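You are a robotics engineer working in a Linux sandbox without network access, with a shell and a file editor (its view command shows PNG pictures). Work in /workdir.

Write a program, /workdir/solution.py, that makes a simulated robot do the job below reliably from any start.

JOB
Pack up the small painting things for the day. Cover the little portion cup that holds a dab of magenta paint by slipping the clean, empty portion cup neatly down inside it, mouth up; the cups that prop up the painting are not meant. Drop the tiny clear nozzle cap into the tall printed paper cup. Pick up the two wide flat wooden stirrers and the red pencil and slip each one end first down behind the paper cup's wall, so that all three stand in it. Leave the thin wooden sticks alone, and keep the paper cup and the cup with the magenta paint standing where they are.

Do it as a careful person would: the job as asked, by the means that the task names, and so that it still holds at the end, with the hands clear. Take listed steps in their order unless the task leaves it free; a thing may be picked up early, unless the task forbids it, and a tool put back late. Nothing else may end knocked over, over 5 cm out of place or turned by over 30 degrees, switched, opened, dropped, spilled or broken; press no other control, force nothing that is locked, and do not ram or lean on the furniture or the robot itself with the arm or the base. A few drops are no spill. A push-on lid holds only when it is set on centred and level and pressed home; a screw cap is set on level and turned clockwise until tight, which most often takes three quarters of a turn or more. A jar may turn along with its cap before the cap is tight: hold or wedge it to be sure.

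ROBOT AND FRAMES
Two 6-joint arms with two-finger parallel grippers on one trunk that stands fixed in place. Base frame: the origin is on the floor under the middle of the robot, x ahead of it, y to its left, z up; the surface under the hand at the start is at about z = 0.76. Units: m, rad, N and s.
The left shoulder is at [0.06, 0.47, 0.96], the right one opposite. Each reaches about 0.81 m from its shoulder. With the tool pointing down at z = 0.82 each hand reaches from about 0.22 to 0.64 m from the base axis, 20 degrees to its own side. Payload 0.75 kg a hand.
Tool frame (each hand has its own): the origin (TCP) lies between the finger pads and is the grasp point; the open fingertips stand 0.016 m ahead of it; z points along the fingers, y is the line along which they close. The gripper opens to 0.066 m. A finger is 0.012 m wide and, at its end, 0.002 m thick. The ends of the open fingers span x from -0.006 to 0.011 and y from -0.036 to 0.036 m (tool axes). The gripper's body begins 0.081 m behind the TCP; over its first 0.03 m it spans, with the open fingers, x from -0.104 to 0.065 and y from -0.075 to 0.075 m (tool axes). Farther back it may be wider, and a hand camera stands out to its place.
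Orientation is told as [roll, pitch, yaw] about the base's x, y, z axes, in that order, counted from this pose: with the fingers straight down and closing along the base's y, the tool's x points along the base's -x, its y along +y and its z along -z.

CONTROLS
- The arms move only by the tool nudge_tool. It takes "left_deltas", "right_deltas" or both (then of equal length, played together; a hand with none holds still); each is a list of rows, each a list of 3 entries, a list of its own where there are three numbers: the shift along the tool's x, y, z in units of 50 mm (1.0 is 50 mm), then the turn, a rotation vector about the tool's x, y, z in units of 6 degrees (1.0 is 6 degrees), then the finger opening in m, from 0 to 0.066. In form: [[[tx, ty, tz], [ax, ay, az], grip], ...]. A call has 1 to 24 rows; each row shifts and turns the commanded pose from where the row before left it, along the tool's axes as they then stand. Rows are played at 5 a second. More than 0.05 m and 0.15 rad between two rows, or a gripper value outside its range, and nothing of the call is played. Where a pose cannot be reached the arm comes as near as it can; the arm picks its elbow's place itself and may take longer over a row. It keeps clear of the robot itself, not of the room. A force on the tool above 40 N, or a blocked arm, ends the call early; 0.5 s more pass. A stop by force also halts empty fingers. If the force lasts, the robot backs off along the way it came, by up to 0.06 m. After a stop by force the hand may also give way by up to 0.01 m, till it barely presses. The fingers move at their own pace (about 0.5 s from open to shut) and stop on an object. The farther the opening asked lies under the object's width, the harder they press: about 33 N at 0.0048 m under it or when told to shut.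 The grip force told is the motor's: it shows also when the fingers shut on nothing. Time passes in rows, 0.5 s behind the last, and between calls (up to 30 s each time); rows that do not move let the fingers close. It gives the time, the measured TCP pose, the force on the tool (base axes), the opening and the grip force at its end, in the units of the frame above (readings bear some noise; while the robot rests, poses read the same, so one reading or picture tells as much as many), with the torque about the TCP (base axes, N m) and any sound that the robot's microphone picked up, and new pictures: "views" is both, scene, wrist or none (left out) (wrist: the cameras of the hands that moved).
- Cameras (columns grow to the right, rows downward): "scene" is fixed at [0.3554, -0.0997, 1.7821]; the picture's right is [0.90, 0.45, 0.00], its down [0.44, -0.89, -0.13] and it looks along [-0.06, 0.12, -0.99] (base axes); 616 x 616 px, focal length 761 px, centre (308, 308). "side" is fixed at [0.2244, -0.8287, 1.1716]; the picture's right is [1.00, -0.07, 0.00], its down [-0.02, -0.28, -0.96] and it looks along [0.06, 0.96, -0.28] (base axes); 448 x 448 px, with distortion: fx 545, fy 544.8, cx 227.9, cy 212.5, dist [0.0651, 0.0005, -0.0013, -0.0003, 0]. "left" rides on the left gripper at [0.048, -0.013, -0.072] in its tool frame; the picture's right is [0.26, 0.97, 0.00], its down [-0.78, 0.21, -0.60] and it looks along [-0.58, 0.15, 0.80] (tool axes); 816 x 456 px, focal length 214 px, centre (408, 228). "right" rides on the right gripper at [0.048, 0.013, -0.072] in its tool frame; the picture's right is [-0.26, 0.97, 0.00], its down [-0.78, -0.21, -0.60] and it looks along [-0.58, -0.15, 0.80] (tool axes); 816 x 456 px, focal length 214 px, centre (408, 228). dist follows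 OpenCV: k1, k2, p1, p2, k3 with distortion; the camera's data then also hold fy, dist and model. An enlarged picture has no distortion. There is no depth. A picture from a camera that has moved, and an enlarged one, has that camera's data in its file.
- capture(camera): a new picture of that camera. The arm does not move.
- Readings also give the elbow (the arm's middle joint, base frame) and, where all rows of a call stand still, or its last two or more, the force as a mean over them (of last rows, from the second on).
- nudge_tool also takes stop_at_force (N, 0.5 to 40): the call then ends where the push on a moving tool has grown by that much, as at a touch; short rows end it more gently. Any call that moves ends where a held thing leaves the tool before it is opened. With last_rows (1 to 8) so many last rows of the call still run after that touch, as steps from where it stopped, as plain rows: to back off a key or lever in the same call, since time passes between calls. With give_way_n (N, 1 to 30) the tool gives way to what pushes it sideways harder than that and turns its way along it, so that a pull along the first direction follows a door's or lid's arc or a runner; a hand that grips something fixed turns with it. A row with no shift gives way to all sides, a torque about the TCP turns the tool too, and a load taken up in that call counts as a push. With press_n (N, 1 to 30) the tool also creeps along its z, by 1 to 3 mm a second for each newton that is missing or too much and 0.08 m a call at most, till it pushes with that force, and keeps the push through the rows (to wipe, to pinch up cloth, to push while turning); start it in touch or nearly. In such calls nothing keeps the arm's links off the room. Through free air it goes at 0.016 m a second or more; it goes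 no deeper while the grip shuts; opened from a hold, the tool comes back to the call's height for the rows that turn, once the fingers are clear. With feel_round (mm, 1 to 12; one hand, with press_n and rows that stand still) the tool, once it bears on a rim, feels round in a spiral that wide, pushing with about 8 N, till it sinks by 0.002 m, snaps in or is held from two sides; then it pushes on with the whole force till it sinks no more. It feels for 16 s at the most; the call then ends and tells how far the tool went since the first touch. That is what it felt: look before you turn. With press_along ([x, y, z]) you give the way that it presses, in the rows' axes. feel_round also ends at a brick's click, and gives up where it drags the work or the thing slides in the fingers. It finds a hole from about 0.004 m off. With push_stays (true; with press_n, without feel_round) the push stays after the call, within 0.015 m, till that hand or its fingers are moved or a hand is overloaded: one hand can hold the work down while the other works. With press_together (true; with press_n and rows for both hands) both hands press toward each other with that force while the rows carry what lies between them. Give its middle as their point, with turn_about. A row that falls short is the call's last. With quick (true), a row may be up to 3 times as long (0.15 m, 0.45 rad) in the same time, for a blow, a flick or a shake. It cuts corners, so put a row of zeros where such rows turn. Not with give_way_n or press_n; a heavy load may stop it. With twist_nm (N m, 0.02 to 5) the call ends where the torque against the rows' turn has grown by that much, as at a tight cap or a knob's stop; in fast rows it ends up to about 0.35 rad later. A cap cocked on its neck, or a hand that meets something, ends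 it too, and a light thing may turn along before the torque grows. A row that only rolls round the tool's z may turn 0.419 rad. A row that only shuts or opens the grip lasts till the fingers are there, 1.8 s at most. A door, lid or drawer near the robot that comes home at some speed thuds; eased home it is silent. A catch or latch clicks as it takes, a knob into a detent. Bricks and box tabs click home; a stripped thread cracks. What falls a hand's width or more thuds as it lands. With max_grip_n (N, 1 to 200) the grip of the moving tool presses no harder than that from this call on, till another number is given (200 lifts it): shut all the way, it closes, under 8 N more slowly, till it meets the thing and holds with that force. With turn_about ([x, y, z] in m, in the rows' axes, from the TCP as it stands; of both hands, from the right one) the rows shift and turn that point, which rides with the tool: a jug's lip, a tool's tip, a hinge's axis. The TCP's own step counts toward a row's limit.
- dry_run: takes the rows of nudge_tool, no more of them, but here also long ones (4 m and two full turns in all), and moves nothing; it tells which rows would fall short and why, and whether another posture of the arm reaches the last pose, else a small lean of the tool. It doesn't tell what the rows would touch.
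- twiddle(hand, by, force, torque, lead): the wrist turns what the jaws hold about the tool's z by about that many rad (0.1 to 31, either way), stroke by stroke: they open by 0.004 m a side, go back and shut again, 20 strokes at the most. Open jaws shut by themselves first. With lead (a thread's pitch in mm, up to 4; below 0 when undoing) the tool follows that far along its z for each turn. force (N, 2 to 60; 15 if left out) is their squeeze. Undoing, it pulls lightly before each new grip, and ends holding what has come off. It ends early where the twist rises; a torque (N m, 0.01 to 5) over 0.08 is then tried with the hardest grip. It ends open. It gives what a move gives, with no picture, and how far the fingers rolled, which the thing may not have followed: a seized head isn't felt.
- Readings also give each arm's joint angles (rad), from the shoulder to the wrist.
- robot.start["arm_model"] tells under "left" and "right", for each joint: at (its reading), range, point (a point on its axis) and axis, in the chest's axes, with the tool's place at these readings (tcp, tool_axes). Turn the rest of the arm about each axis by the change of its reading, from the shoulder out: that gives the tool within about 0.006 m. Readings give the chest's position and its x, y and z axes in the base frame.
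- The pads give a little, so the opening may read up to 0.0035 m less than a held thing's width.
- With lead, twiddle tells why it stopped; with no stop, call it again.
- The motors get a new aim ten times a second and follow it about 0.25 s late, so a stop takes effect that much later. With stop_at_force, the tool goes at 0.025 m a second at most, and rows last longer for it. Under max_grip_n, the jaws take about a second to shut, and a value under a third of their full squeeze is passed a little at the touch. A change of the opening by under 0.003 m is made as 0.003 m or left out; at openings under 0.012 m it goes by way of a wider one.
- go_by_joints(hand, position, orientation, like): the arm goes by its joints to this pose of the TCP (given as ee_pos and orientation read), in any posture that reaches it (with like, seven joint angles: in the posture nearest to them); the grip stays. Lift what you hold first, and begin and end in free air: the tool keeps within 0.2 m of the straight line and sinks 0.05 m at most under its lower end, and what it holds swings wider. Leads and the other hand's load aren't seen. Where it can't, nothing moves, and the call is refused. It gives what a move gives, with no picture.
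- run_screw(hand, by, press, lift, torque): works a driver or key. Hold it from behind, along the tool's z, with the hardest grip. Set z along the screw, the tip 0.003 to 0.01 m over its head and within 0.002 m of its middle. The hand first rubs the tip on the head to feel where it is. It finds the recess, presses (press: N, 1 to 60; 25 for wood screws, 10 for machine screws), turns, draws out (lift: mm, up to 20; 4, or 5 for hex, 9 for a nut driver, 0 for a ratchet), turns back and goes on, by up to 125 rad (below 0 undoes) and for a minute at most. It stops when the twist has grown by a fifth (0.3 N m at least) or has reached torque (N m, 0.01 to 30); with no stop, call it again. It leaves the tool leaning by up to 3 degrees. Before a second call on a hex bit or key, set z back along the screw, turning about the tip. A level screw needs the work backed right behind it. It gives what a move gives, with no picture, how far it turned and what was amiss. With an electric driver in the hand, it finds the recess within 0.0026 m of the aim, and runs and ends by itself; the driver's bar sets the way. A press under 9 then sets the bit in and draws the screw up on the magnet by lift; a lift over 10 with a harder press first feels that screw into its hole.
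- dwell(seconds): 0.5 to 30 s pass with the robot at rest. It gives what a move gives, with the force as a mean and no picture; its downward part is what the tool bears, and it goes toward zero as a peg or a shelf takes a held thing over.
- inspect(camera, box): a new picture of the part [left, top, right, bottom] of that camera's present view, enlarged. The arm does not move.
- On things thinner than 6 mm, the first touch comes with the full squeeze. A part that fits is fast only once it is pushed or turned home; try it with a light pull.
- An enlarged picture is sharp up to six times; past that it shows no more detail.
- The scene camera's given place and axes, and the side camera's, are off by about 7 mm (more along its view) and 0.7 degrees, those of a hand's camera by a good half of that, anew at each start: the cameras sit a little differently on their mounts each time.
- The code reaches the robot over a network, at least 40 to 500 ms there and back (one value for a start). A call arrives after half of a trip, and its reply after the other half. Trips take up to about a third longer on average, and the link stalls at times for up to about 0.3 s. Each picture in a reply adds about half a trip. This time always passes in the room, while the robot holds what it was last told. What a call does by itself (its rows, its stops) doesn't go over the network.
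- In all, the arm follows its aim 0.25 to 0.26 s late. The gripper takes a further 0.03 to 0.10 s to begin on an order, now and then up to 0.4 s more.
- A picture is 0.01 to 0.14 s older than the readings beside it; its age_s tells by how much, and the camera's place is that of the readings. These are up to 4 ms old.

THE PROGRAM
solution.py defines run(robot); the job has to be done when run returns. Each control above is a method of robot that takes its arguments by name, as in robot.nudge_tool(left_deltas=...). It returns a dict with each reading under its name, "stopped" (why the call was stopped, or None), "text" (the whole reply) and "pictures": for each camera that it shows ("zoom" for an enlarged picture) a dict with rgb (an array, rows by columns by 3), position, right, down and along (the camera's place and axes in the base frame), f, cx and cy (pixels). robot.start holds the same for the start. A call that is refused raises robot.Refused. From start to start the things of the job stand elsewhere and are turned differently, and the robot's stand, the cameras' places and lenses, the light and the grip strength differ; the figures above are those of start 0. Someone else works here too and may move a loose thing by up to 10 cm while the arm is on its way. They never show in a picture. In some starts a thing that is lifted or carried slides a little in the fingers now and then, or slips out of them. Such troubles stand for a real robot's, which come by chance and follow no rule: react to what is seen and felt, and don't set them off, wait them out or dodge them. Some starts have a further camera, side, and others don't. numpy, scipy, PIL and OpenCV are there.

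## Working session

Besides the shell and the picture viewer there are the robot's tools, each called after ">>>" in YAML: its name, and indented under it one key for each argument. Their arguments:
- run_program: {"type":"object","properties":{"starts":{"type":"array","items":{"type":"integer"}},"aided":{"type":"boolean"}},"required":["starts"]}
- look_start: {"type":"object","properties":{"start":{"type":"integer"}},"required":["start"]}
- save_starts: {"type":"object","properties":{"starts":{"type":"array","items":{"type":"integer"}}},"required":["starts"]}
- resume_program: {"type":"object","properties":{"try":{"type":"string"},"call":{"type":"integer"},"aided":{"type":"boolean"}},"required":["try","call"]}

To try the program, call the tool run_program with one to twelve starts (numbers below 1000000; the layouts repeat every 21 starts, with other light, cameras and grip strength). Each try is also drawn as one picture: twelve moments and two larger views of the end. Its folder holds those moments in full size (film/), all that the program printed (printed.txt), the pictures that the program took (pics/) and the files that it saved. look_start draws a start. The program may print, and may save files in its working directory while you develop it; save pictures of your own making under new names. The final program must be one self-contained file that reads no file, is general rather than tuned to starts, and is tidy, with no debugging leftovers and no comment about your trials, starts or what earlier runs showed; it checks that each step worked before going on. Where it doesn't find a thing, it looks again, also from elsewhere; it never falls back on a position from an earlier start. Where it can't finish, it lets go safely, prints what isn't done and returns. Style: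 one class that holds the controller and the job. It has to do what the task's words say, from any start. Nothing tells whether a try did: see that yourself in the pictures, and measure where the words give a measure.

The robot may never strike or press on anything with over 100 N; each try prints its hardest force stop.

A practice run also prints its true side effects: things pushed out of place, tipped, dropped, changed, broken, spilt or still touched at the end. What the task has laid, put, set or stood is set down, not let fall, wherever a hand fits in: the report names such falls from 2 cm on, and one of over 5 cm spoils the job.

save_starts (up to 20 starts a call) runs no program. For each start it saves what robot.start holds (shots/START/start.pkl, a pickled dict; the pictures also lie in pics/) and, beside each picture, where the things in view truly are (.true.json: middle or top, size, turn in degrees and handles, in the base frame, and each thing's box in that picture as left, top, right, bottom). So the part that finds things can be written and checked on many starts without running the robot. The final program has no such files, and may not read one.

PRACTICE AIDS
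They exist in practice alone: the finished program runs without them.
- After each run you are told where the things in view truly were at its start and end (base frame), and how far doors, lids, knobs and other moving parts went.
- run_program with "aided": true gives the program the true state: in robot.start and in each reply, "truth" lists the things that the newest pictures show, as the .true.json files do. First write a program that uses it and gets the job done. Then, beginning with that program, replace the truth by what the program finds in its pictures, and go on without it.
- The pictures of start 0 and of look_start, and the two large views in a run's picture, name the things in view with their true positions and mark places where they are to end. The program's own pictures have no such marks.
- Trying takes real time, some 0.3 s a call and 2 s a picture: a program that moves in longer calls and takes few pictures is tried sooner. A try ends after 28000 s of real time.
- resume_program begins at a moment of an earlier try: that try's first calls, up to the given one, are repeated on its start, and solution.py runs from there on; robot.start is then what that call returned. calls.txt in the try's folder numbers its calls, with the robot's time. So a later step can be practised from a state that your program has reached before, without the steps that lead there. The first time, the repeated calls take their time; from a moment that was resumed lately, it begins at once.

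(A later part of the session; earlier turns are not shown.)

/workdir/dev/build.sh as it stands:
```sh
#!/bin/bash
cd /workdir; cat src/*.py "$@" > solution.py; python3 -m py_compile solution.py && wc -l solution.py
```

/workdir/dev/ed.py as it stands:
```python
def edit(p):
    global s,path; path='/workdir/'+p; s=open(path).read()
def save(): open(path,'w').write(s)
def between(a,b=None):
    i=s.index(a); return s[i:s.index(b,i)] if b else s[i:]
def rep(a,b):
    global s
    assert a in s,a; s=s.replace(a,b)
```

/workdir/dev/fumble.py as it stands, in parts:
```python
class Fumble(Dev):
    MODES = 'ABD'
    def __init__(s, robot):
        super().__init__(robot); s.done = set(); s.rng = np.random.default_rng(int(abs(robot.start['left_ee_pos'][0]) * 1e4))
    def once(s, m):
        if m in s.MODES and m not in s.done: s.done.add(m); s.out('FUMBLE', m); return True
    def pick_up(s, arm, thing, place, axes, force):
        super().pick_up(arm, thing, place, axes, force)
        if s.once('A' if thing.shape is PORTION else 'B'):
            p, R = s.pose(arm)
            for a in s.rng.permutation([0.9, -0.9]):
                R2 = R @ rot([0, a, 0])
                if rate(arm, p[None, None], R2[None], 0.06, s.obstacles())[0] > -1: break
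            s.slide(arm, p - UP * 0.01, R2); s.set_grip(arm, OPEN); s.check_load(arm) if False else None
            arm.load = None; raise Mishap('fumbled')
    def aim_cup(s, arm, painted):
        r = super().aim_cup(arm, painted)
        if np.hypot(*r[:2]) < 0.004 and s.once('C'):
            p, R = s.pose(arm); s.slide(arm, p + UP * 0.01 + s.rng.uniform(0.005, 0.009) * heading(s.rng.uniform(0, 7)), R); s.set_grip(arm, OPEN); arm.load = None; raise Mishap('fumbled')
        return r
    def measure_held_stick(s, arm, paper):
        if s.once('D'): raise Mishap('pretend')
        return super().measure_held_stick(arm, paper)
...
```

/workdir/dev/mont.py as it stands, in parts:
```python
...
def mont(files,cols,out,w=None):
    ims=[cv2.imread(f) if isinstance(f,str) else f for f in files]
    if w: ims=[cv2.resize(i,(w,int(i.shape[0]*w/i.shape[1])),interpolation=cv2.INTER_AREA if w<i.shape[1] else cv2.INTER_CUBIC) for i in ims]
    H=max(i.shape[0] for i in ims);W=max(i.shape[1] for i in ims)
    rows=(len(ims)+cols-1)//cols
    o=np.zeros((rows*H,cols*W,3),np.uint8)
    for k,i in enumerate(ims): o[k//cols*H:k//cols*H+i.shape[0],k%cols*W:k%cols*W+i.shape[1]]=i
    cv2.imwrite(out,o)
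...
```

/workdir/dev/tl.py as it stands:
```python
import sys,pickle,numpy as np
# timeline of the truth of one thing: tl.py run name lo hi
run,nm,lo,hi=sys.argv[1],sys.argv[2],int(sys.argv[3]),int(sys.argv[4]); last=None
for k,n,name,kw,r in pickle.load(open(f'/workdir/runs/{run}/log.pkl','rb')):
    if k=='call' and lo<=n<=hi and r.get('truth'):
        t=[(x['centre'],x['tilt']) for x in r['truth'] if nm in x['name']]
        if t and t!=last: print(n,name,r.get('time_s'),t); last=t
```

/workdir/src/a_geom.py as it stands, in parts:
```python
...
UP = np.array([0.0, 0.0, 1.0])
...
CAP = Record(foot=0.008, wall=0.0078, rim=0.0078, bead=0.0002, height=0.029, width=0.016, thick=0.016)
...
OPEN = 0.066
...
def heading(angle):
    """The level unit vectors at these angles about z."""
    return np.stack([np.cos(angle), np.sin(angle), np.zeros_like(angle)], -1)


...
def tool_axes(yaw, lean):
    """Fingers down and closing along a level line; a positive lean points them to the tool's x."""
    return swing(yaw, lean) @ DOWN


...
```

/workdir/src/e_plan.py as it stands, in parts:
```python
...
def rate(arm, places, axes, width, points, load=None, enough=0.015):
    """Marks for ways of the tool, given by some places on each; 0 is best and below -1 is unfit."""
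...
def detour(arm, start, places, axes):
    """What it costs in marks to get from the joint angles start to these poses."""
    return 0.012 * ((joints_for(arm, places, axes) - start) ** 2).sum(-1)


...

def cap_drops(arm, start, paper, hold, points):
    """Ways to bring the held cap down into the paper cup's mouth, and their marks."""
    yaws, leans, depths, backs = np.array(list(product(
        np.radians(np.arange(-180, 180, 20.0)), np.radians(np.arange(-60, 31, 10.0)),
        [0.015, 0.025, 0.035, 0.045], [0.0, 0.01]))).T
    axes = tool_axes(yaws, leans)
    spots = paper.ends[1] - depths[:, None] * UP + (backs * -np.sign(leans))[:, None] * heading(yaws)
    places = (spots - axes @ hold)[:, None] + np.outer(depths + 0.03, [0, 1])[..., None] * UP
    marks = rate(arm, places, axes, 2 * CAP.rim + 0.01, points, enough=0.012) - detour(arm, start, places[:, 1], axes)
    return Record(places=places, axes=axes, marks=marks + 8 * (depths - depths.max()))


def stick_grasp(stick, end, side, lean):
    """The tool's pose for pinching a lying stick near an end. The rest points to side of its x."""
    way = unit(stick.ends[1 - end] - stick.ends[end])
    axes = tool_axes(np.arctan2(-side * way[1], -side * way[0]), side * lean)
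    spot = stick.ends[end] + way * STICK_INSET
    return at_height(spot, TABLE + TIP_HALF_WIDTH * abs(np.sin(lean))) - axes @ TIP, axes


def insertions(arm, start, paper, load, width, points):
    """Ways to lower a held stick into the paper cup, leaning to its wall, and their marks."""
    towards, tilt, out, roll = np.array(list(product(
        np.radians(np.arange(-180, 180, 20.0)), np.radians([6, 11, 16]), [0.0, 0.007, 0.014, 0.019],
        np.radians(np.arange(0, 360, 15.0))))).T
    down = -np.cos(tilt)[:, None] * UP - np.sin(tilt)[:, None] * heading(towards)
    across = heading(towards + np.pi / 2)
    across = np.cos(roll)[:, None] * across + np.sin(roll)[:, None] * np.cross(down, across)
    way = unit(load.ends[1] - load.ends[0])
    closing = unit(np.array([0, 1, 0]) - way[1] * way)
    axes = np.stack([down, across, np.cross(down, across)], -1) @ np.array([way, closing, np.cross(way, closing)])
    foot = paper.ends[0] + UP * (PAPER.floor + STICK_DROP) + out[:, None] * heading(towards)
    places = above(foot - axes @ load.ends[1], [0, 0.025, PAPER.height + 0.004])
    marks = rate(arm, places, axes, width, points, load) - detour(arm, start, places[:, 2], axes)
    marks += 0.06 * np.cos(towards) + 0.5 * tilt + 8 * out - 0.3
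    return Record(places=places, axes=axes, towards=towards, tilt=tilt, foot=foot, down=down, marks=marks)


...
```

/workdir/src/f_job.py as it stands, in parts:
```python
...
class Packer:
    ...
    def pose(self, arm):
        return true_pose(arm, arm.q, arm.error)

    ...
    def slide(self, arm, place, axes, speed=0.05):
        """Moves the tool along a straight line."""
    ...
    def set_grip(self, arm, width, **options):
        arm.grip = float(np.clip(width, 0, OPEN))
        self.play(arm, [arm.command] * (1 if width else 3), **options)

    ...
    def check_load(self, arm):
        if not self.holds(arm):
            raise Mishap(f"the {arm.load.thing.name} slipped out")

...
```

```bash
cd /workdir; python dev/tl.py 015_start20 'paper cup' 100 300; grep -e '] way' -e '] held' -e '] in ' -e '] over' -e 'taken' -e survey runs/015_start20/out.txt | tail -19 | cut -c1-200; python dev/tl.py 015_start20 'wide stirrer' 205 262 | cut -c1-150; cat dev/traces.py
```

```text
100 nudge_tool 234.0 [([0.52, -0.06, 0.816], 0)]
213 nudge_tool 501.4 [([0.517, -0.062, 0.816], 0)]
214 nudge_tool 504.1 [([0.516, -0.064, 0.816], 0)]
250 nudge_tool 582.0 [([0.514, -0.062, 0.816], 0)]
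[187] survey 30 er cup[522 -54] tirrer[455 129] tirrer[582 183] pencil[ 518 -177] | packed cup int cap 3.9
[202] taken left [519.07 187.79 776.24] w 17.2 F [-4.4  1.2  3.6] 15.2
[206] way -0.539 [-140.    6.] [-14.55 -12.21  11.  ] [-0.07 -0.96 -0.28]
[208] over left [ 498.66  -59.99 1026.98] w 17.2 F [-21.2  16.5  -0.2] 16.2
[211] held 0.764 0.75 [[ 0.99  0.28 -1.44] [-0.1   0.4   3.29]]
[214] in left [498.83 -59.42 906.7 ] w 17.2 F [-13.3   9.8   4.7] 15.9
[226] survey 31 er cup[519 -58] tirrer[455 129] pencil[ 517 -177] | packed cup int cap rer 3.8
[238] taken left [397.24 135.17 777.59] w 17.2 F [ 0.7 -1.4  5.6] 15.6
[242] way -0.749 [140.   6.] [-14.55  12.21  11.  ] [ 0.99  0.07 -0.14]
[244] over left [ 477.11  -37.86 1019.06] w 17.2 F [-9.3 25.2  0.9] 15.7
[247] held 0.817 0.72 [[ 2.96  0.3  -3.08] [ 3.93  1.66  1.16]]
[250] in left [474.13 -38.14 902.1 ] w 17.2 F [-9.  21.5  5.8] 15.8
[262] survey 25 er cup[517 -56] pencil[ 517 -177] | packed cup int cap rer rer 5.8
[274] taken right [ 444.5  -191.23  776.42] w 6.8 F [-0.9 -1.6  7.1] 28.0
[278] way -0.759 [-40.   6.] [ 14.55 -12.21  11.  ] [ 0.16  0.98 -0.15]
[280] over right [ 541.46  -92.25 1043.6 ] w 6.4 F [-16.7  -5.5  -1. ] 26.9
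[283] held 0.939 0.881 [[ 0.27  1.26  1.23] [-0.94  1.57  6.6 ]]
[286] in right [541.41 -91.54 927.35] w 6.4 F [0.4 0.7 4.7] 26.9
[298] survey 30 er cup[517 -57] | packed cup int cap rer rer cil 4.7
205 nudge_tool 484.8 [([0.581, 0.175, 0.84], 7), ([0.455, 0.125, 0.761], 0)]
206 inspect None [([0.581, 0.175, 0.841], 7), ([0.455, 0.125, 0.761], 0)]
207 nudge_tool 489.7 [([0.551, 0.035, 0.969], 54), ([0.455, 0.125, 0.761], 0)]
208 nudge_tool 493.8 [([0.499, -0.082, 0.964], 92), ([0.455, 0.125, 0.761], 0)]
209 inspect None [([0.499, -0.082, 0.965], 92), ([0.455, 0.125, 0.761], 0)]
212 nudge_tool 497.5 [([0.499, -0.084, 0.966], 92), ([0.455, 0.125, 0.761], 0)]
213 nudge_tool 501.4 [([0.499, -0.083, 0.874], 92), ([0.455, 0.125, 0.761], 0)]
214 nudge_tool 504.1 [([0.499, -0.081, 0.844], 91), ([0.455, 0.125, 0.761], 0)]
216 nudge_tool 507.1 [([0.496, -0.059, 0.837], 107), ([0.455, 0.125, 0.761], 0)]
217 nudge_tool 509.4 [([0.515, -0.051, 0.83], 121), ([0.455, 0.125, 0.761], 0)]
240 nudge_tool 556.9 [([0.515, -0.051, 0.83], 121), ([0.454, 0.125, 0.777], 0)]
241 nudge_tool 559.8 [([0.515, -0.051, 0.83], 121), ([0.453, 0.124, 0.845], 1)]
243 nudge_tool 566.4 [([0.515, -0.051, 0.83], 121), ([0.492, 0.004, 0.983], 49)]
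244 nudge_tool 571.9 [([0.515, -0.051, 0.83], 121), ([0.496, -0.045, 0.963], 93)]
248 nudge_tool 575.9 [([0.515, -0.051, 0.83], 121), ([0.494, -0.044, 0.961], 93)]
249 nudge_tool 579.4 [([0.515, -0.051, 0.83], 121), ([0.493, -0.044, 0.871], 93)]
250 nudge_tool 582.0 [([0.513, -0.049, 0.83], 121), ([0.493, -0.045, 0.846], 93)]
252 nudge_tool 583.9 [([0.513, -0.049, 0.83], 121), ([0.485, -0.052, 0.839], 100)]
253 nudge_tool 586.3 [([0.513, -0.049, 0.83], 121), ([0.484, -0.051, 0.839], 101)]
import sys,pickle,cv2,numpy as np
sys.path.insert(0,'/workdir/dev'); from mont import mont
# usage: traces.py cols width run:lo-hi ...
ims=[]
for a in sys.argv[3:]:
    run,rg=a.split(':'); lo,hi=map(int,rg.split('-'))
    for kind,n,name,kw,r in pickle.load(open(f'/workdir/runs/{run}/log.pkl','rb')):
        if kind=='call' and lo<=n<=hi:
            for p in r.get('pictures',{}).values():
                im=p['rgb'][...,::-1].copy(); cv2.putText(im,f'{run[9:]}:{n}',(5,30),0,1,(0,255,0),2); ims.append(im)
mont(ims,int(sys.argv[1]),'/workdir/dev/v.png',int(sys.argv[2]) or None)
```

```bash
cd /workdir; cat > /tmp/e.py <<'E'
exec(open('/workdir/dev/ed.py').read())
edit('src/e_plan.py')
rep(between('def cap_drops','def stick_grasp'),'''def cap_drops(arm, start, paper, hold, points):
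    """Ways to bring the held cap down into the paper cup's mouth, and their marks.

    Off the middle is better, for that leaves room for the sticks.
    """
    yaws, leans, depths, asides = np.array(list(product(
        np.radians(np.arange(-180, 180, 20.0)), np.radians(np.arange(-60, 31, 10.0)),
        [0.008, 0.018, 0.028, 0.038], [-0.012, -0.006, 0.0, 0.006, 0.012]))).T
    axes = tool_axes(yaws, leans)
    spots = paper.ends[1] - depths[:, None] * UP + asides[:, None] * heading(yaws)
    places = (spots - axes @ hold)[:, None] + np.outer(depths + 0.03, [0, 1])[..., None] * UP
    marks = rate(arm, places, axes, CAP.width + 0.01, points, enough=0.012) - detour(arm, start, places[:, 1], axes)
    return Record(places=places, axes=axes, marks=marks + 8 * depths + 14 * abs(asides) - 0.4)


''')
rep("np.radians([6, 11, 16]), [0.0, 0.007, 0.014, 0.019]","np.radians([7, 11, 15]), [0.0, 0.005, 0.010, 0.015]")
rep("0.06 * np.cos(towards) + 0.5 * tilt + 8 * out - 0.3","0.06 * np.cos(towards) + tilt + 8 * out - 0.35")
save()
edit('dev/fumble.py')
rep("MODES = 'ABD'","MODES = 'AC'")
rep("s.slide(arm, p - UP * 0.01, R2); s.set_grip(arm, OPEN); s.check_load(arm) if False else None","""s.slide(arm, p + UP * 0.0, R2)
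            s.set_grip(arm, OPEN)""")
rep("for a in s.rng.permutation([0.9, -0.9]):","for a in [1.5, -1.5, 1.3, -1.3, 1.1, -1.1, 0.9, -0.9, 0.7, -0.7]:")
rep("            p, R = s.pose(arm)\n            for","            p, R = s.pose(arm); p = p + UP * 0.02\n            for")
save()
E
python /tmp/e.py; dev/build.sh dev/hooks.py dev/fumble.py
```

```text
1758 solution.py
```

>>> run_program:
  starts: [0,2,3,4]
  aided: true

```text
start 0: the program ran to its end; ended at 957 s after 390 calls; force stops 0; side effects: portion cup tipped; portion cup is still touched; picture: runs/016_start0/film.png
truly, at the start (base frame, m): clean portion cup middle [0.395, 0.032, 0.777], turned 85.0 degrees; clean portion cup middle [0.289, 0.059, 0.777], turned -141.0 degrees; nozzle cap middle [0.334, -0.04, 0.775], turned 0.0 degrees; paper cup middle [0.425, -0.057, 0.816], turned 87.0 degrees; wide stirrer middle [0.405, 0.16, 0.761], turned -177.0 degrees; wide stirrer middle [0.332, 0.117, 0.761], turned -3.0 degrees; pencil middle [0.391, -0.196, 0.764], turned -132.0 degrees; small riser cup middle [0.629, 0.103, 0.78], turned -90.0 degrees; small riser cup middle [0.626, -0.045, 0.78], turned -90.0 degrees
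truly, at the end (base frame, m): clean portion cup middle [0.005, 0.108, 0.158], turned -122.0 degrees; clean portion cup middle [0.289, 0.059, 0.777], turned -141.0 degrees; nozzle cap middle [0.44, -0.062, 0.78], turned -4.0 degrees; paper cup middle [0.427, -0.06, 0.816], turned 87.0 degrees; wide stirrer middle [0.404, -0.053, 0.835], turned -23.0 degrees; wide stirrer middle [0.405, -0.055, 0.835], turned 160.0 degrees; pencil middle [0.411, -0.088, 0.85], turned -125.0 degrees; lid middle [0.55, -0.45, 0.842], turned -90.0 degrees; black paint tub middle [0.55, -0.45, 0.803], turned -90.0 degrees
Setback: fumbled.
Setback: fumbled.
Setback: no hand can get at the clean cup.
Setback: the clean cup is not where it was.
Setback: no hand can get at the clean cup.
Setback: the left arm stopped: stopped in row 13 (left hand): the held thing left the tool; the commanded pose is now the measured one.
Not done: the clean cup is not packed.

start 2: the program ran to its end; ended at 1625 s after 688 calls; force stops 0; side effects: portion cup tipped; picture: runs/016_start2/film.png
truly, at the start (base frame, m): clean portion cup middle [0.409, 0.037, 0.777], turned 22.0 degrees; clean portion cup middle [0.288, 0.05, 0.777], turned 72.0 degrees; nozzle cap middle [0.323, -0.015, 0.775], turned -6.0 degrees; paper cup middle [0.42, -0.06, 0.816], turned -90.0 degrees; wide stirrer middle [0.402, 0.176, 0.761], turned 16.0 degrees; wide stirrer middle [0.34, 0.12, 0.761], turned 0.0 degrees; pencil middle [0.378, -0.191, 0.764], turned 179.0 degrees; small riser cup middle [0.629, 0.103, 0.78], turned -90.0 degrees
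truly, at the end (base frame, m): clean portion cup middle [0.309, -0.128, 0.777], turned -59.0 degrees; clean portion cup middle [0.288, 0.05, 0.777], turned 72.0 degrees; nozzle cap middle [0.42, -0.051, 0.775], turned 20.0 degrees; paper cup middle [0.42, -0.06, 0.816], turned -90.0 degrees; wide stirrer middle [0.406, -0.087, 0.838], turned 58.0 degrees; wide stirrer middle [0.415, -0.032, 0.847], turned -66.0 degrees; pencil middle [0.39, -0.051, 0.849], turned -24.0 degrees; lid middle [0.55, -0.45, 0.842], turned -90.0 degrees; black paint tub middle [0.55, -0.45, 0.803], turned -90.0 degrees
Setback: fumbled.
Setback: the clean cup is not where it was.
Setback: the clean cup is not where it was.
Setback: the clean cup is not where it was.
Setback: the clean cup is not where it was.
Setback: the nozzle cap is not where it was.
Setback: the nozzle cap is not where it was.
Setback: the nozzle cap is not where it was.
Setback: the nozzle cap is not where it was.
Setback: the paper cup is not where it was.
Setback: the wide stirrer is not where it was.
Setback: the paper cup is not where it was.
Not done: the clean cup is not packed.
Not done: the nozzle cap is not packed.

start 3: the program ran to its end; ended at 578 s after 284 calls; force stops 0; side effects: none; picture: runs/016_start3/film.png
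truly, at the start (base frame, m): clean portion cup middle [0.5, 0.05, 0.777], turned -90.0 degrees; clean portion cup middle [0.428, 0.055, 0.777], turned 123.0 degrees; nozzle cap middle [0.374, -0.011, 0.775], turned -110.0 degrees; paper cup middle [0.52, -0.06, 0.816], turned -90.0 degrees; wide stirrer middle [0.506, 0.188, 0.761], turned -21.0 degrees; wide stirrer middle [0.433, 0.126, 0.761], turned 170.0 degrees; pencil middle [0.491, -0.172, 0.764], turned -12.0 degrees
truly, at the end (base frame, m): clean portion cup middle [0.43, 0.057, 0.805], turned -90.0 degrees; clean portion cup middle [0.427, 0.057, 0.777], turned 121.0 degrees; nozzle cap middle [0.518, -0.069, 0.772], turned 156.0 degrees; paper cup middle [0.52, -0.06, 0.816], turned -90.0 degrees; wide stirrer middle [0.542, -0.082, 0.838], turned 148.0 degrees; wide stirrer middle [0.49, -0.059, 0.838], turned 160.0 degrees; pencil middle [0.545, -0.041, 0.848], turned -137.0 degrees; lid middle [0.65, -0.45, 0.842], turned -90.0 degrees
Setback: the left arm cannot reach.
Setback: fumbled.
Setback: no hand can get at the clean cup.
Setback: the clean cup is not where it was.
Setback: no hand can get at the clean cup.
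Not done: the clean cup is not packed.

start 4: the program ran to its end; ended at 1628 s after 687 calls; force stops 0; side effects: none; picture: runs/016_start4/film.png
truly, at the start (base frame, m): clean portion cup middle [0.432, 0.032, 0.777], turned 34.0 degrees; clean portion cup middle [0.35, 0.04, 0.777], turned -90.0 degrees; nozzle cap middle [0.35, -0.124, 0.775], turned -96.0 degrees; paper cup middle [0.454, -0.079, 0.816], turned 180.0 degrees; wide stirrer middle [0.45, 0.17, 0.761], turned 0.0 degrees; wide stirrer middle [0.394, 0.133, 0.761], turned -11.0 degrees; pencil middle [0.454, -0.168, 0.764], turned 20.0 degrees
truly, at the end (base frame, m): clean portion cup middle [0.344, 0.048, 0.812], turned 30.0 degrees; clean portion cup middle [0.35, 0.039, 0.777], turned -90.0 degrees; nozzle cap middle [0.468, -0.075, 0.78], turned -93.0 degrees; paper cup middle [0.454, -0.079, 0.816], turned 180.0 degrees; wide stirrer middle [0.432, -0.061, 0.838], turned -41.0 degrees; wide stirrer middle [0.429, -0.061, 0.838], turned 169.0 degrees; pencil middle [0.438, -0.108, 0.85], turned 57.0 degrees; lid middle [0.6, -0.45, 0.842], turned -90.0 degrees; black paint tub middle [0.6, -0.45, 0.803], turned -90.0 degrees
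Setback: the left arm cannot reach.
Setback: fumbled.
Setback: no hand can get at the clean cup.
Setback: the clean cup is not where it was.
Setback: the clean cup is not where it was.
Setback: the paper cup is not where it was.
Setback: the paper cup is not where it was.
Setback: the paper cup is not where it was.
Setback: the paper cup is not where it was.
Setback: the paper cup is not where it was.
Setback: no wide stirrer is to be seen.
Setback: no wide stirrer is to be seen.
Setback: no wide stirrer is to be seen.
Not done: the clean cup is not packed.
Not done: the wide stirrer is not packed.
```

```bash
cd /workdir; grep -v -e settle -e touch -e 'cam \[' -e inside -e '] way' -e '] over' -e lifted runs/016_start2/out.txt | cut -c1-200 | head -60; python dev/tl.py 016_start2 'clean' 40 200 | cut -c1-200
```

```text
[4] specks nozzle cap [0.37]
[4] survey 52 er cup[432 -65]  paint[300  45] an cup[421  33] tirrer[414 170] tirrer[352 114] pencil[ 389 -195] le cap[337 -20] | packed  4.1
[32] learn [13, 14, 21, 13, 14, 17, 21, 22, 11, 12] median 0.588 0.924 scene [-10.54   3.33   4.01   4.78   1.29   1.  ]
[34] specks nozzle cap [0.39]
[34] survey 51 er cup[423 -58]  paint[289  53] an cup[410  41] tirrer[403 179] tirrer[342 123] pencil[ 378 -188] le cap[326 -12] | packed  4.3
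[34] learn [12, 15, 21, 14, 16, 18, 22, 23, 11, 13] median 0.64 0.939 scene [-12.19   4.45   2.75   3.72  -0.58   0.85]
[34] plan -0.018 left [-0.09 -0.15 -0.98] [-0.09 -0.15 -0.98]
[37] learn [12, 15, 21, 14, 16, 18, 22, 23, 11, 13, 11] median 0.648 0.938 scene [-12.13   4.46   2.92   3.59  -0.45   0.91]
[38] find_again clean cup 0.973 [[1.26 0.82 0.  ] [1.26 0.82 0.  ]]
[40] find_again clean cup 0.973 [[0.73 0.27 0.  ] [0.73 0.27 0.  ]]
[43] taken left [412.86  39.72 798.43] w 38.2 F [ 1.  -0.2  5.1] 6.5
[45] FUMBLE A
[48] MISHAP fumbled
[59] specks clean cup [0.07 0.13 0.1  0.21 0.24]
[60] specks nozzle cap [0.4]
[60] survey 50 er cup[422 -57]  paint[289  53] tirrer[403 179] tirrer[342 123] pencil[ 378 -188] le cap[326 -13] | packed  19.4
[67] specks clean cup [0.14 0.14 0.18 0.16 0.11]
[74] specks clean cup [0.17 0.13 0.14 0.16 0.2 ]
[81] specks clean cup [0.18 0.13 0.08 0.19 0.07]
[88] specks clean cup [0.34 0.24 0.21 0.16 0.37]
[90] plan -0.715 right [ 0.53  0.33 -0.78] [ 0.64 -0.09 -0.77]
[93] learn [12, 15, 21, 14, 16, 18, 22, 23, 11, 13, 11] median 0.648 0.938 scene [-12.13   4.46   2.92   3.59  -0.45   0.91]
[94] find_again clean cup 0.049 [[ 0.92 -2.59  0.05] [ 0.99 -2.7   0.05]]
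[94] MISHAP the clean cup is not where it was
[105] specks clean cup [0.14 0.11 0.2  0.18 0.24]
[107] specks nozzle cap [0.15 0.4 ]
[107] survey 39 er cup[421 -58]  paint[289  53] tirrer[403 179] tirrer[342 123] pencil[ 378 -188] le cap[326 -13] | packed  21.1
[114] specks clean cup [0.12 0.12 0.14 0.19 0.1 ]
[121] specks clean cup [0.1  0.17 0.18 0.09 0.18]
[128] specks clean cup [0.15 0.11 0.06 0.2  0.15]
[135] specks clean cup [0.2  0.2  0.33 0.16 0.2 ]
[137] plan -0.743 right [ 0.34  0.37 -0.86] [ 0.47  0.6  -0.64]
[141] learn [12, 15, 21, 14, 16, 18, 22, 23, 11, 13, 11, 9] median 0.707 0.93 scene [-11.3    3.6    2.33   4.29  -0.18   2.15]
[142] find_again clean cup 0.086 [[ 6.46  1.59 -0.02] [ 6.91  0.91 -0.  ]]
[142] MISHAP the clean cup is not where it was
[154] specks clean cup [0.14 0.1  0.09 0.19 0.16]
[156] specks nozzle cap [0.14 0.38]
[156] survey 58 er cup[422 -57]  paint[290  53] tirrer[403 179] tirrer[342 123] pencil[ 379 -187] le cap[327 -12] | packed  19.9
[163] specks clean cup [0.21 0.15 0.16 0.12 0.12]
[170] specks clean cup [0.13 0.17 0.17 0.1  0.11]
[177] specks clean cup [0.17 0.12 0.09 0.22 0.18]
[184] specks clean cup [0.22 0.34 0.1  0.19 0.18]
[186] plan -1.031 right [ 0.53  0.33 -0.78] [ 0.64 -0.09 -0.77]
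[189] learn [12, 15, 21, 14, 16, 18, 22, 23, 11, 13, 11, 9] median 0.707 0.93 scene [-11.3    3.6    2.33   4.29  -0.18   2.15]
[190] find_again clean cup 0.044 [[-1.5   0.29  0.01] [-1.46  0.22  0.01]]
[190] MISHAP the clean cup is not where it was
[201] specks clean cup [0.1  0.14 0.09 0.19 0.23]
[202] specks nozzle cap [0.38]
[202] survey 55 er cup[421 -57]  paint[290  53] tirrer[403 179] tirrer[342 123] pencil[ 379 -187] le cap[327 -12] | packed  18.0
[209] specks clean cup [0.14 0.16 0.13 0.13 0.12]
[216] specks clean cup [0.13 0.15 0.19 0.14 0.13]
[223] specks clean cup [0.11 0.16 0.25 0.08 0.06]
[230] specks clean cup [0.24 0.34 0.21 0.07 0.06]
[232] plan -1.004 right [ 0.53  0.33 -0.78] [ 0.64 -0.09 -0.77]
[235] learn [12, 15, 21, 14, 16, 18, 22, 23, 11, 13, 11, 9] median 0.707 0.93 scene [-11.3    3.6    2.33   4.29  -0.18   2.15]
[236] find_again clean cup 0.056 [[ 0.95 -1.77 -0.02] [ 0.66 -1.3  -0.02]]
[236] MISHAP the clean cup is not where it was
[247] specks clean cup [0.13 0.09 0.19 0.09 0.16]
[249] specks nozzle cap [0.16 0.39]
[249] survey 52 er cup[422 -57]  paint[290  53] tirrer[403 179] tirrer[342 123] pencil[ 379 -187] le cap[327 -12] | packed  16.3
40 inspect None [([0.409, 0.037, 0.777], 0), ([0.288, 0.05, 0.777], 0)]
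43 nudge_tool 97.1 [([0.41, 0.036, 0.777], 0), ([0.288, 0.05, 0.777], 0)]
45 nudge_tool 99.3 [([0.411, 0.036, 0.828], 0), ([0.288, 0.05, 0.777], 0)]
46 nudge_tool 104.8 [([0.403, 0.025, 0.843], 44), ([0.288, 0.05, 0.777], 0)]
47 nudge_tool 110.3 [([0.398, 0.018, 0.865], 86), ([0.288, 0.05, 0.777], 0)]
48 nudge_tool 111.3 [([0.312, -0.108, 0.782], 162), ([0.288, 0.05, 0.777], 0)]
49 nudge_tool 112.2 [([0.309, -0.128, 0.777], 180), ([0.288, 0.05, 0.777], 0)]
```

```bash
cd /workdir; grep -v -e settle -e touch -e 'cam \[' -e '] way' -e '] over' -e lifted -e 'specks clean' runs/016_start2/out.txt | cut -c1-230 | sed -n '36,200p' | sed 's/learn \[[0-9, ]*, \([0-9]*\)\]/learn ..\1/' | head -70;  python dev/tl.py 016_start2 'nozzle' 240 700 | cut -c1-200
```

```text
[236] find_again clean cup 0.056 [[ 0.95 -1.77 -0.02] [ 0.66 -1.3  -0.02]]
[236] MISHAP the clean cup is not where it was
[249] specks nozzle cap [0.16 0.39]
[249] survey 52 er cup[422 -57]  paint[290  53] tirrer[403 179] tirrer[342 123] pencil[ 379 -187] le cap[327 -12] | packed  16.3
[249] plan -0.133 right [ 0.2  -0.17 -0.97]
[252] learn ..7 median 0.755 0.922 scene [-11.91   4.95   2.27   3.35  -0.83   1.9 ]
[253] find_again nozzle cap 0.449 [[-0.76  1.02 -0.04] [-0.73  1.01 -0.04]]
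[255] find_again nozzle cap 0.433 [[ 0.15  0.4  -0.09] [ 0.18  0.35 -0.09]]
[258] taken right [323.05  -9.44 779.06] w 14.1 F [3.7 9.9 5.2] 6.5
[262] find_again paper cup 0.569 [[1.46 1.31 0.  ] [1.46 1.31 0.  ]]
[264] in right [430.67 -61.57 862.96] w 14.1 F [3.2 5.1 5.1] 6.8
[272] inside 0.098 [[ 11.58 -14.83  11.  ] [ 26.23  10.2   10.79]]
[282] specks nozzle cap [0.15 0.1  0.19 0.19 0.12]
[282] survey 49 er cup[422 -56]  paint[290  53] tirrer[404 179] tirrer[342 123] pencil[ 379 -187] | packed  25.9
[285] inside 0.0 [[-22.8  -2.4   3. ] [-22.8  -2.4  32. ]]
[295] specks nozzle cap [0.12 0.34 0.16 0.1  0.16]
[297] plan -0.103 right [-0.01  0.09 -1.  ]
[300] learn ..8 median 0.748 0.915 scene [-12.21   4.71   1.99   3.6   -1.17   1.78]
[301] find_again nozzle cap 0.089 [[-3.52  1.13  0.06] [-1.6   1.32  0.04]]
[301] MISHAP the nozzle cap is not where it was
[308] inside 0.141 [[  6.41 -21.4   11.  ] [ 24.37   1.37  10.8 ]]
[318] specks nozzle cap [0.12 0.1  0.21 0.09 0.22]
[318] survey 47 er cup[421 -57]  paint[290  53] tirrer[403 179] tirrer[342 123] pencil[ 379 -187] | packed  26.6
[321] inside 0.0 [[-22.8  -2.4   3. ] [-22.8  -2.4  32. ]]
[331] specks nozzle cap [0.15 0.28 0.12 0.12 0.12]
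[333] plan -0.096 right [ 0.  0. -1.]
[336] learn ..7 median 0.762 0.918 scene [-12.69   4.55   1.77   3.79  -1.75   1.77]
[337] find_again nozzle cap 0.086 [[-4.73  0.28  0.06] [-4.87  0.28  0.05]]
[337] MISHAP the nozzle cap is not where it was
[344] inside 0.145 [[ 10.86 -18.65  10.96] [ 25.17   6.57  10.78]]
[354] specks nozzle cap [0.13 0.1  0.12 0.23 0.18]
[354] survey 45 er cup[421 -57]  paint[290  53] tirrer[404 180] tirrer[342 123] pencil[ 379 -187] | packed  28.1
[357] inside 0.0 [[-22.8  -2.4   3. ] [-22.8  -2.4  32. ]]
[367] specks nozzle cap [0.16 0.13 0.32 0.12 0.13]
[369] plan -0.098 right [-0.01  0.09 -1.  ]
[371] learn ..9 median 0.811 0.912 scene [-12.81   4.35   1.96   3.98  -1.8    1.73]
[372] find_again nozzle cap 0.065 [[-4.76 -1.48  0.03] [-3.89 -1.39  0.02]]
[372] MISHAP the nozzle cap is not where it was
[378] inside 0.163 [[  8.53 -18.94  11.  ] [ 25.94   4.25  10.81]]
[388] specks nozzle cap [0.13 0.1  0.19 0.1  0.18]
[388] survey 52 er cup[422 -56]  paint[290  53] tirrer[404 180] tirrer[342 123] pencil[ 379 -187] | packed  29.7
[391] inside 0.0 [[-22.8  -2.4   3. ] [-22.8  -2.4  32. ]]
[401] specks nozzle cap [0.14 0.13 0.29 0.13 0.15]
[403] plan -0.096 right [ 0.  0. -1.]
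[406] learn ..8 median 0.831 0.911 scene [-13.13   4.37   1.92   3.98  -2.15   1.7 ]
[407] find_again nozzle cap 0.08 [[ 2.9  -1.84 -0.07] [ 3.08 -1.83 -0.07]]
[407] MISHAP the nozzle cap is not where it was
[414] inside 0.107 [[ 12.58 -13.    10.99] [ 30.39   9.89  10.81]]
[424] specks nozzle cap [0.13 0.12 0.16 0.12 0.17]
[424] survey 49 er cup[422 -56]  paint[290  53] tirrer[404 180] tirrer[342 123] pencil[ 379 -187] | packed  26.8
[424] plan -0.191 left 0 1 0.209
[427] learn ..5 median 0.794 0.913 scene [-13.09   4.35   1.87   3.97  -2.2    1.57]
[428] find_again wide stirrer 0.821 [[-0.09  0.32  0.  ] [-0.16  0.57  0.  ]]
[430] find_again wide stirrer 0.68 [[ 0.01 -0.75  0.  ] [-0.15 -0.2   0.  ]]
[437] taken left [343.27 161.57 776.71] w 17.1 F [-4.7  4.2  2.8] 16.0
[446] find_again paper cup 0.583 [[0.65 0.17 0.  ] [0.65 0.17 0.  ]]
[446] held 0.874 0.812 [[ 0.63 -0.52  0.3 ] [ 1.15 -1.2  -2.24]]
[449] in left [409.8  -75.18 908.73] w 17.1 F [ 2.4 -1.8  4.7] 15.8
[458] inside 0.138 [[  5.6  -22.21  10.96] [ 22.82   1.12  10.81]]
[468] specks nozzle cap [0.12 0.11 0.19 0.13 0.17]
[471] survey 51 er cup[423 -56]  paint[290  53] tirrer[342 123] pencil[ 379 -187] | packed rer 29.2
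[471] plan -0.208 left 1 1 0.209
[474] learn ..5 median 0.807 0.906 scene [-13.33   4.12   2.     4.24  -2.38   1.66]
[475] find_again wide stirrer 0.805 [[-0.4   0.39  0.  ] [-0.4   0.42  0.  ]]
[478] find_again wide stirrer 0.672 [[ 0.4 -0.4  0. ] [ 0.4 -0.4  0. ]]
[487] taken left [404.43 125.73 776.68] w 17.1 F [ 6.2 -4.1 10.1] 16.3
[497] find_again paper cup 0.168 [[ 2.84 -8.39  0.  ] [ 2.84 -8.39  0.  ]]
[497] MISHAP the paper cup is not where it was
[508] inside 0.115 [[  5.5  -21.84  10.94] [ 23.3    1.06  10.78]]
[518] specks nozzle cap [0.12 0.13 0.23 0.12 0.17]
240 nudge_tool 652.3 [([0.323, -0.015, 0.775], 0)]
258 nudge_tool 692.0 [([0.322, -0.016, 0.775], 0)]
260 nudge_tool 694.5 [([0.322, -0.016, 0.822], 1)]
261 nudge_tool 698.1 [([0.411, -0.055, 0.905], 5)]
263 nudge_tool 700.3 [([0.429, -0.068, 0.904], 5)]
264 nudge_tool 703.0 [([0.43, -0.068, 0.857], 5)]
266 nudge_tool 704.2 [([0.418, -0.049, 0.772], 90)]
575 nudge_tool 1399.8 [([0.418, -0.049, 0.772], 89)]
668 nudge_tool 1585.5 [([0.42, -0.051, 0.775], 73)]
```

```bash
cd /workdir; cat > dev/zooms.py <<'E'
import sys,pickle,cv2,numpy as np
sys.path.insert(0,'/workdir/dev'); from mont import mont
# zooms.py cols width run:n,n ...   (pictures of those calls)
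ims=[]
for a in sys.argv[3:]:
    run,ns=a.split(':'); ns=list(map(int,ns.split(',')))
    for kind,n,name,kw,r in pickle.load(open(f'/workdir/runs/{run}/log.pkl','rb')):
        if kind=='call' and n in ns:
            for p in r.get('pictures',{}).values():
                im=p['rgb'][...,::-1].copy(); h,w=im.shape[:2]; im=cv2.resize(im[:,(w-h)//2:(w+h)//2],(456,456)); cv2.putText(im,f'{run[9:]}:{n}',(5,30),0,1,(0,255,0),2); ims.append(im)
mont(ims,int(sys.argv[1]),'/workdir/dev/v.png',int(sys.argv[2]) or None)
E
python dev/zooms.py 4 340 016_start2:54,59,84,88,272,285,292,495; grep -n -e 'find_again paper' -e 'held' -e survey -e MISHAP runs/016_start4/out.txt | cut -c1-200 | head -40
```

```text
2:[4] survey 29 er cup[436 -76] an cup[414  37]  paint[331  45] tirrer[431 176] tirrer[374 139] pencil[ 439 -163] le cap[ 329 -121] | packed  4.1
5:[38] survey 28 er cup[448 -78] an cup[428  33]  paint[347  40] tirrer[445 170] tirrer[389 133] pencil[ 454 -165] le cap[ 346 -124] | packed  9.0
17:[48] MISHAP the left arm cannot reach
19:[58] survey 27 er cup[451 -79] an cup[428  33]  paint[347  40] tirrer[445 170] tirrer[389 133] pencil[ 455 -165] le cap[ 346 -124] | packed  3.9
33:[75] MISHAP fumbled
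36:[87] survey 28  paint[346  40] er cup[451 -79] tirrer[446 170] tirrer[390 133] pencil[ 455 -165] le cap[ 346 -124] | packed  19.6
40:[104] MISHAP no hand can get at the clean cup
43:[111] survey 28  paint[346  40] er cup[451 -79] tirrer[446 170] tirrer[390 133] pencil[ 455 -165] le cap[ 346 -124] | packed  18.7
50:[140] MISHAP the clean cup is not where it was
53:[152] survey 29  paint[346  40] er cup[451 -79] tirrer[446 170] tirrer[390 133] pencil[ 455 -166] le cap[ 346 -124] | packed  18.2
59:[173] MISHAP the clean cup is not where it was
62:[185] survey 29  paint[346  40] er cup[451 -79] tirrer[446 170] tirrer[390 133] pencil[ 455 -166] le cap[ 347 -124] | packed  18.2
70:[198] find_again paper cup 0.606 [[ 0.15 -0.04  0.  ] [ 0.15 -0.04  0.  ]]
75:[213] survey 31  paint[346  40] er cup[451 -79] tirrer[446 170] tirrer[390 133] pencil[ 455 -166] | packed cap 19.0
89:[236] find_again paper cup 0.698 [[0.26 0.24 0.  ] [0.26 0.24 0.  ]]
90:[236] held 0.825 0.75 [[ 3.17 -0.08  0.17] [ 2.82 -0.46  1.75]]
95:[256] survey 29  paint[346  40] er cup[451 -79] tirrer[446 170] pencil[ 455 -166] an cup[707 -63] | packed cap rer 18.7
109:[278] find_again paper cup 0.17 [[0.  2.8 0. ] [0.  2.8 0. ]]
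110:[278] MISHAP the paper cup is not where it was
113:[297] survey 28  paint[346  40] er cup[451 -79] tirrer[446 170] pencil[ 455 -166] an cup[708 -63] | packed cap rer 15.7
128:[325] find_again paper cup 0.167 [[ 0.57 -0.65  0.  ] [ 0.57 -0.65  0.  ]]
129:[325] MISHAP the paper cup is not where it was
132:[344] survey 29  paint[346  40] er cup[451 -79] tirrer[447 168] pencil[ 455 -166] | packed cap rer 20.6
146:[365] find_again paper cup 0.167 [[-1.58  2.04  0.  ] [-1.58  2.04  0.  ]]
147:[365] MISHAP the paper cup is not where it was
150:[384] survey 29  paint[346  40] er cup[451 -79] tirrer[447 167] pencil[ 455 -166] | packed cap rer 20.9
165:[407] find_again paper cup 0.161 [[-0.04 -0.35  0.  ] [-0.04 -0.35  0.  ]]
166:[407] MISHAP the paper cup is not where it was
169:[426] survey 29  paint[346  40] er cup[451 -79] tirrer[449 167] pencil[ 455 -166] | packed cap rer 21.9
184:[450] find_again paper cup 0.151 [[-0.88  1.76  0.  ] [-0.88  1.76  0.  ]]
185:[450] MISHAP the paper cup is not where it was
188:[469] survey 30  paint[346  40] er cup[451 -79] tirrer[448 169] pencil[ 455 -166] an cup[708 -63] | packed cap rer 23.3
202:[495] find_again paper cup 0.705 [[ 0.09 -0.03  0.  ] [ 0.09 -0.03  0.  ]]
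203:[495] held 0.767 0.761 [[-1.01  0.14  0.41] [-0.98  0.27  0.53]]
208:[515] survey 27  paint[346  40] er cup[451 -79] pencil[ 455 -166] an cup[708 -63] | packed cap rer 21.5
219:[549] MISHAP no wide stirrer is to be seen
222:[559] survey 27  paint[346  40] er cup[451 -79] pencil[ 455 -165] an cup[707 -63] | packed cap rer 23.6
233:[593] MISHAP no wide stirrer is to be seen
236:[603] survey 27  paint[346  40] er cup[451 -79] pencil[ 455 -166] an cup[708 -63] | packed cap rer 21.0
247:[637] MISHAP no wide stirrer is to be seen
```

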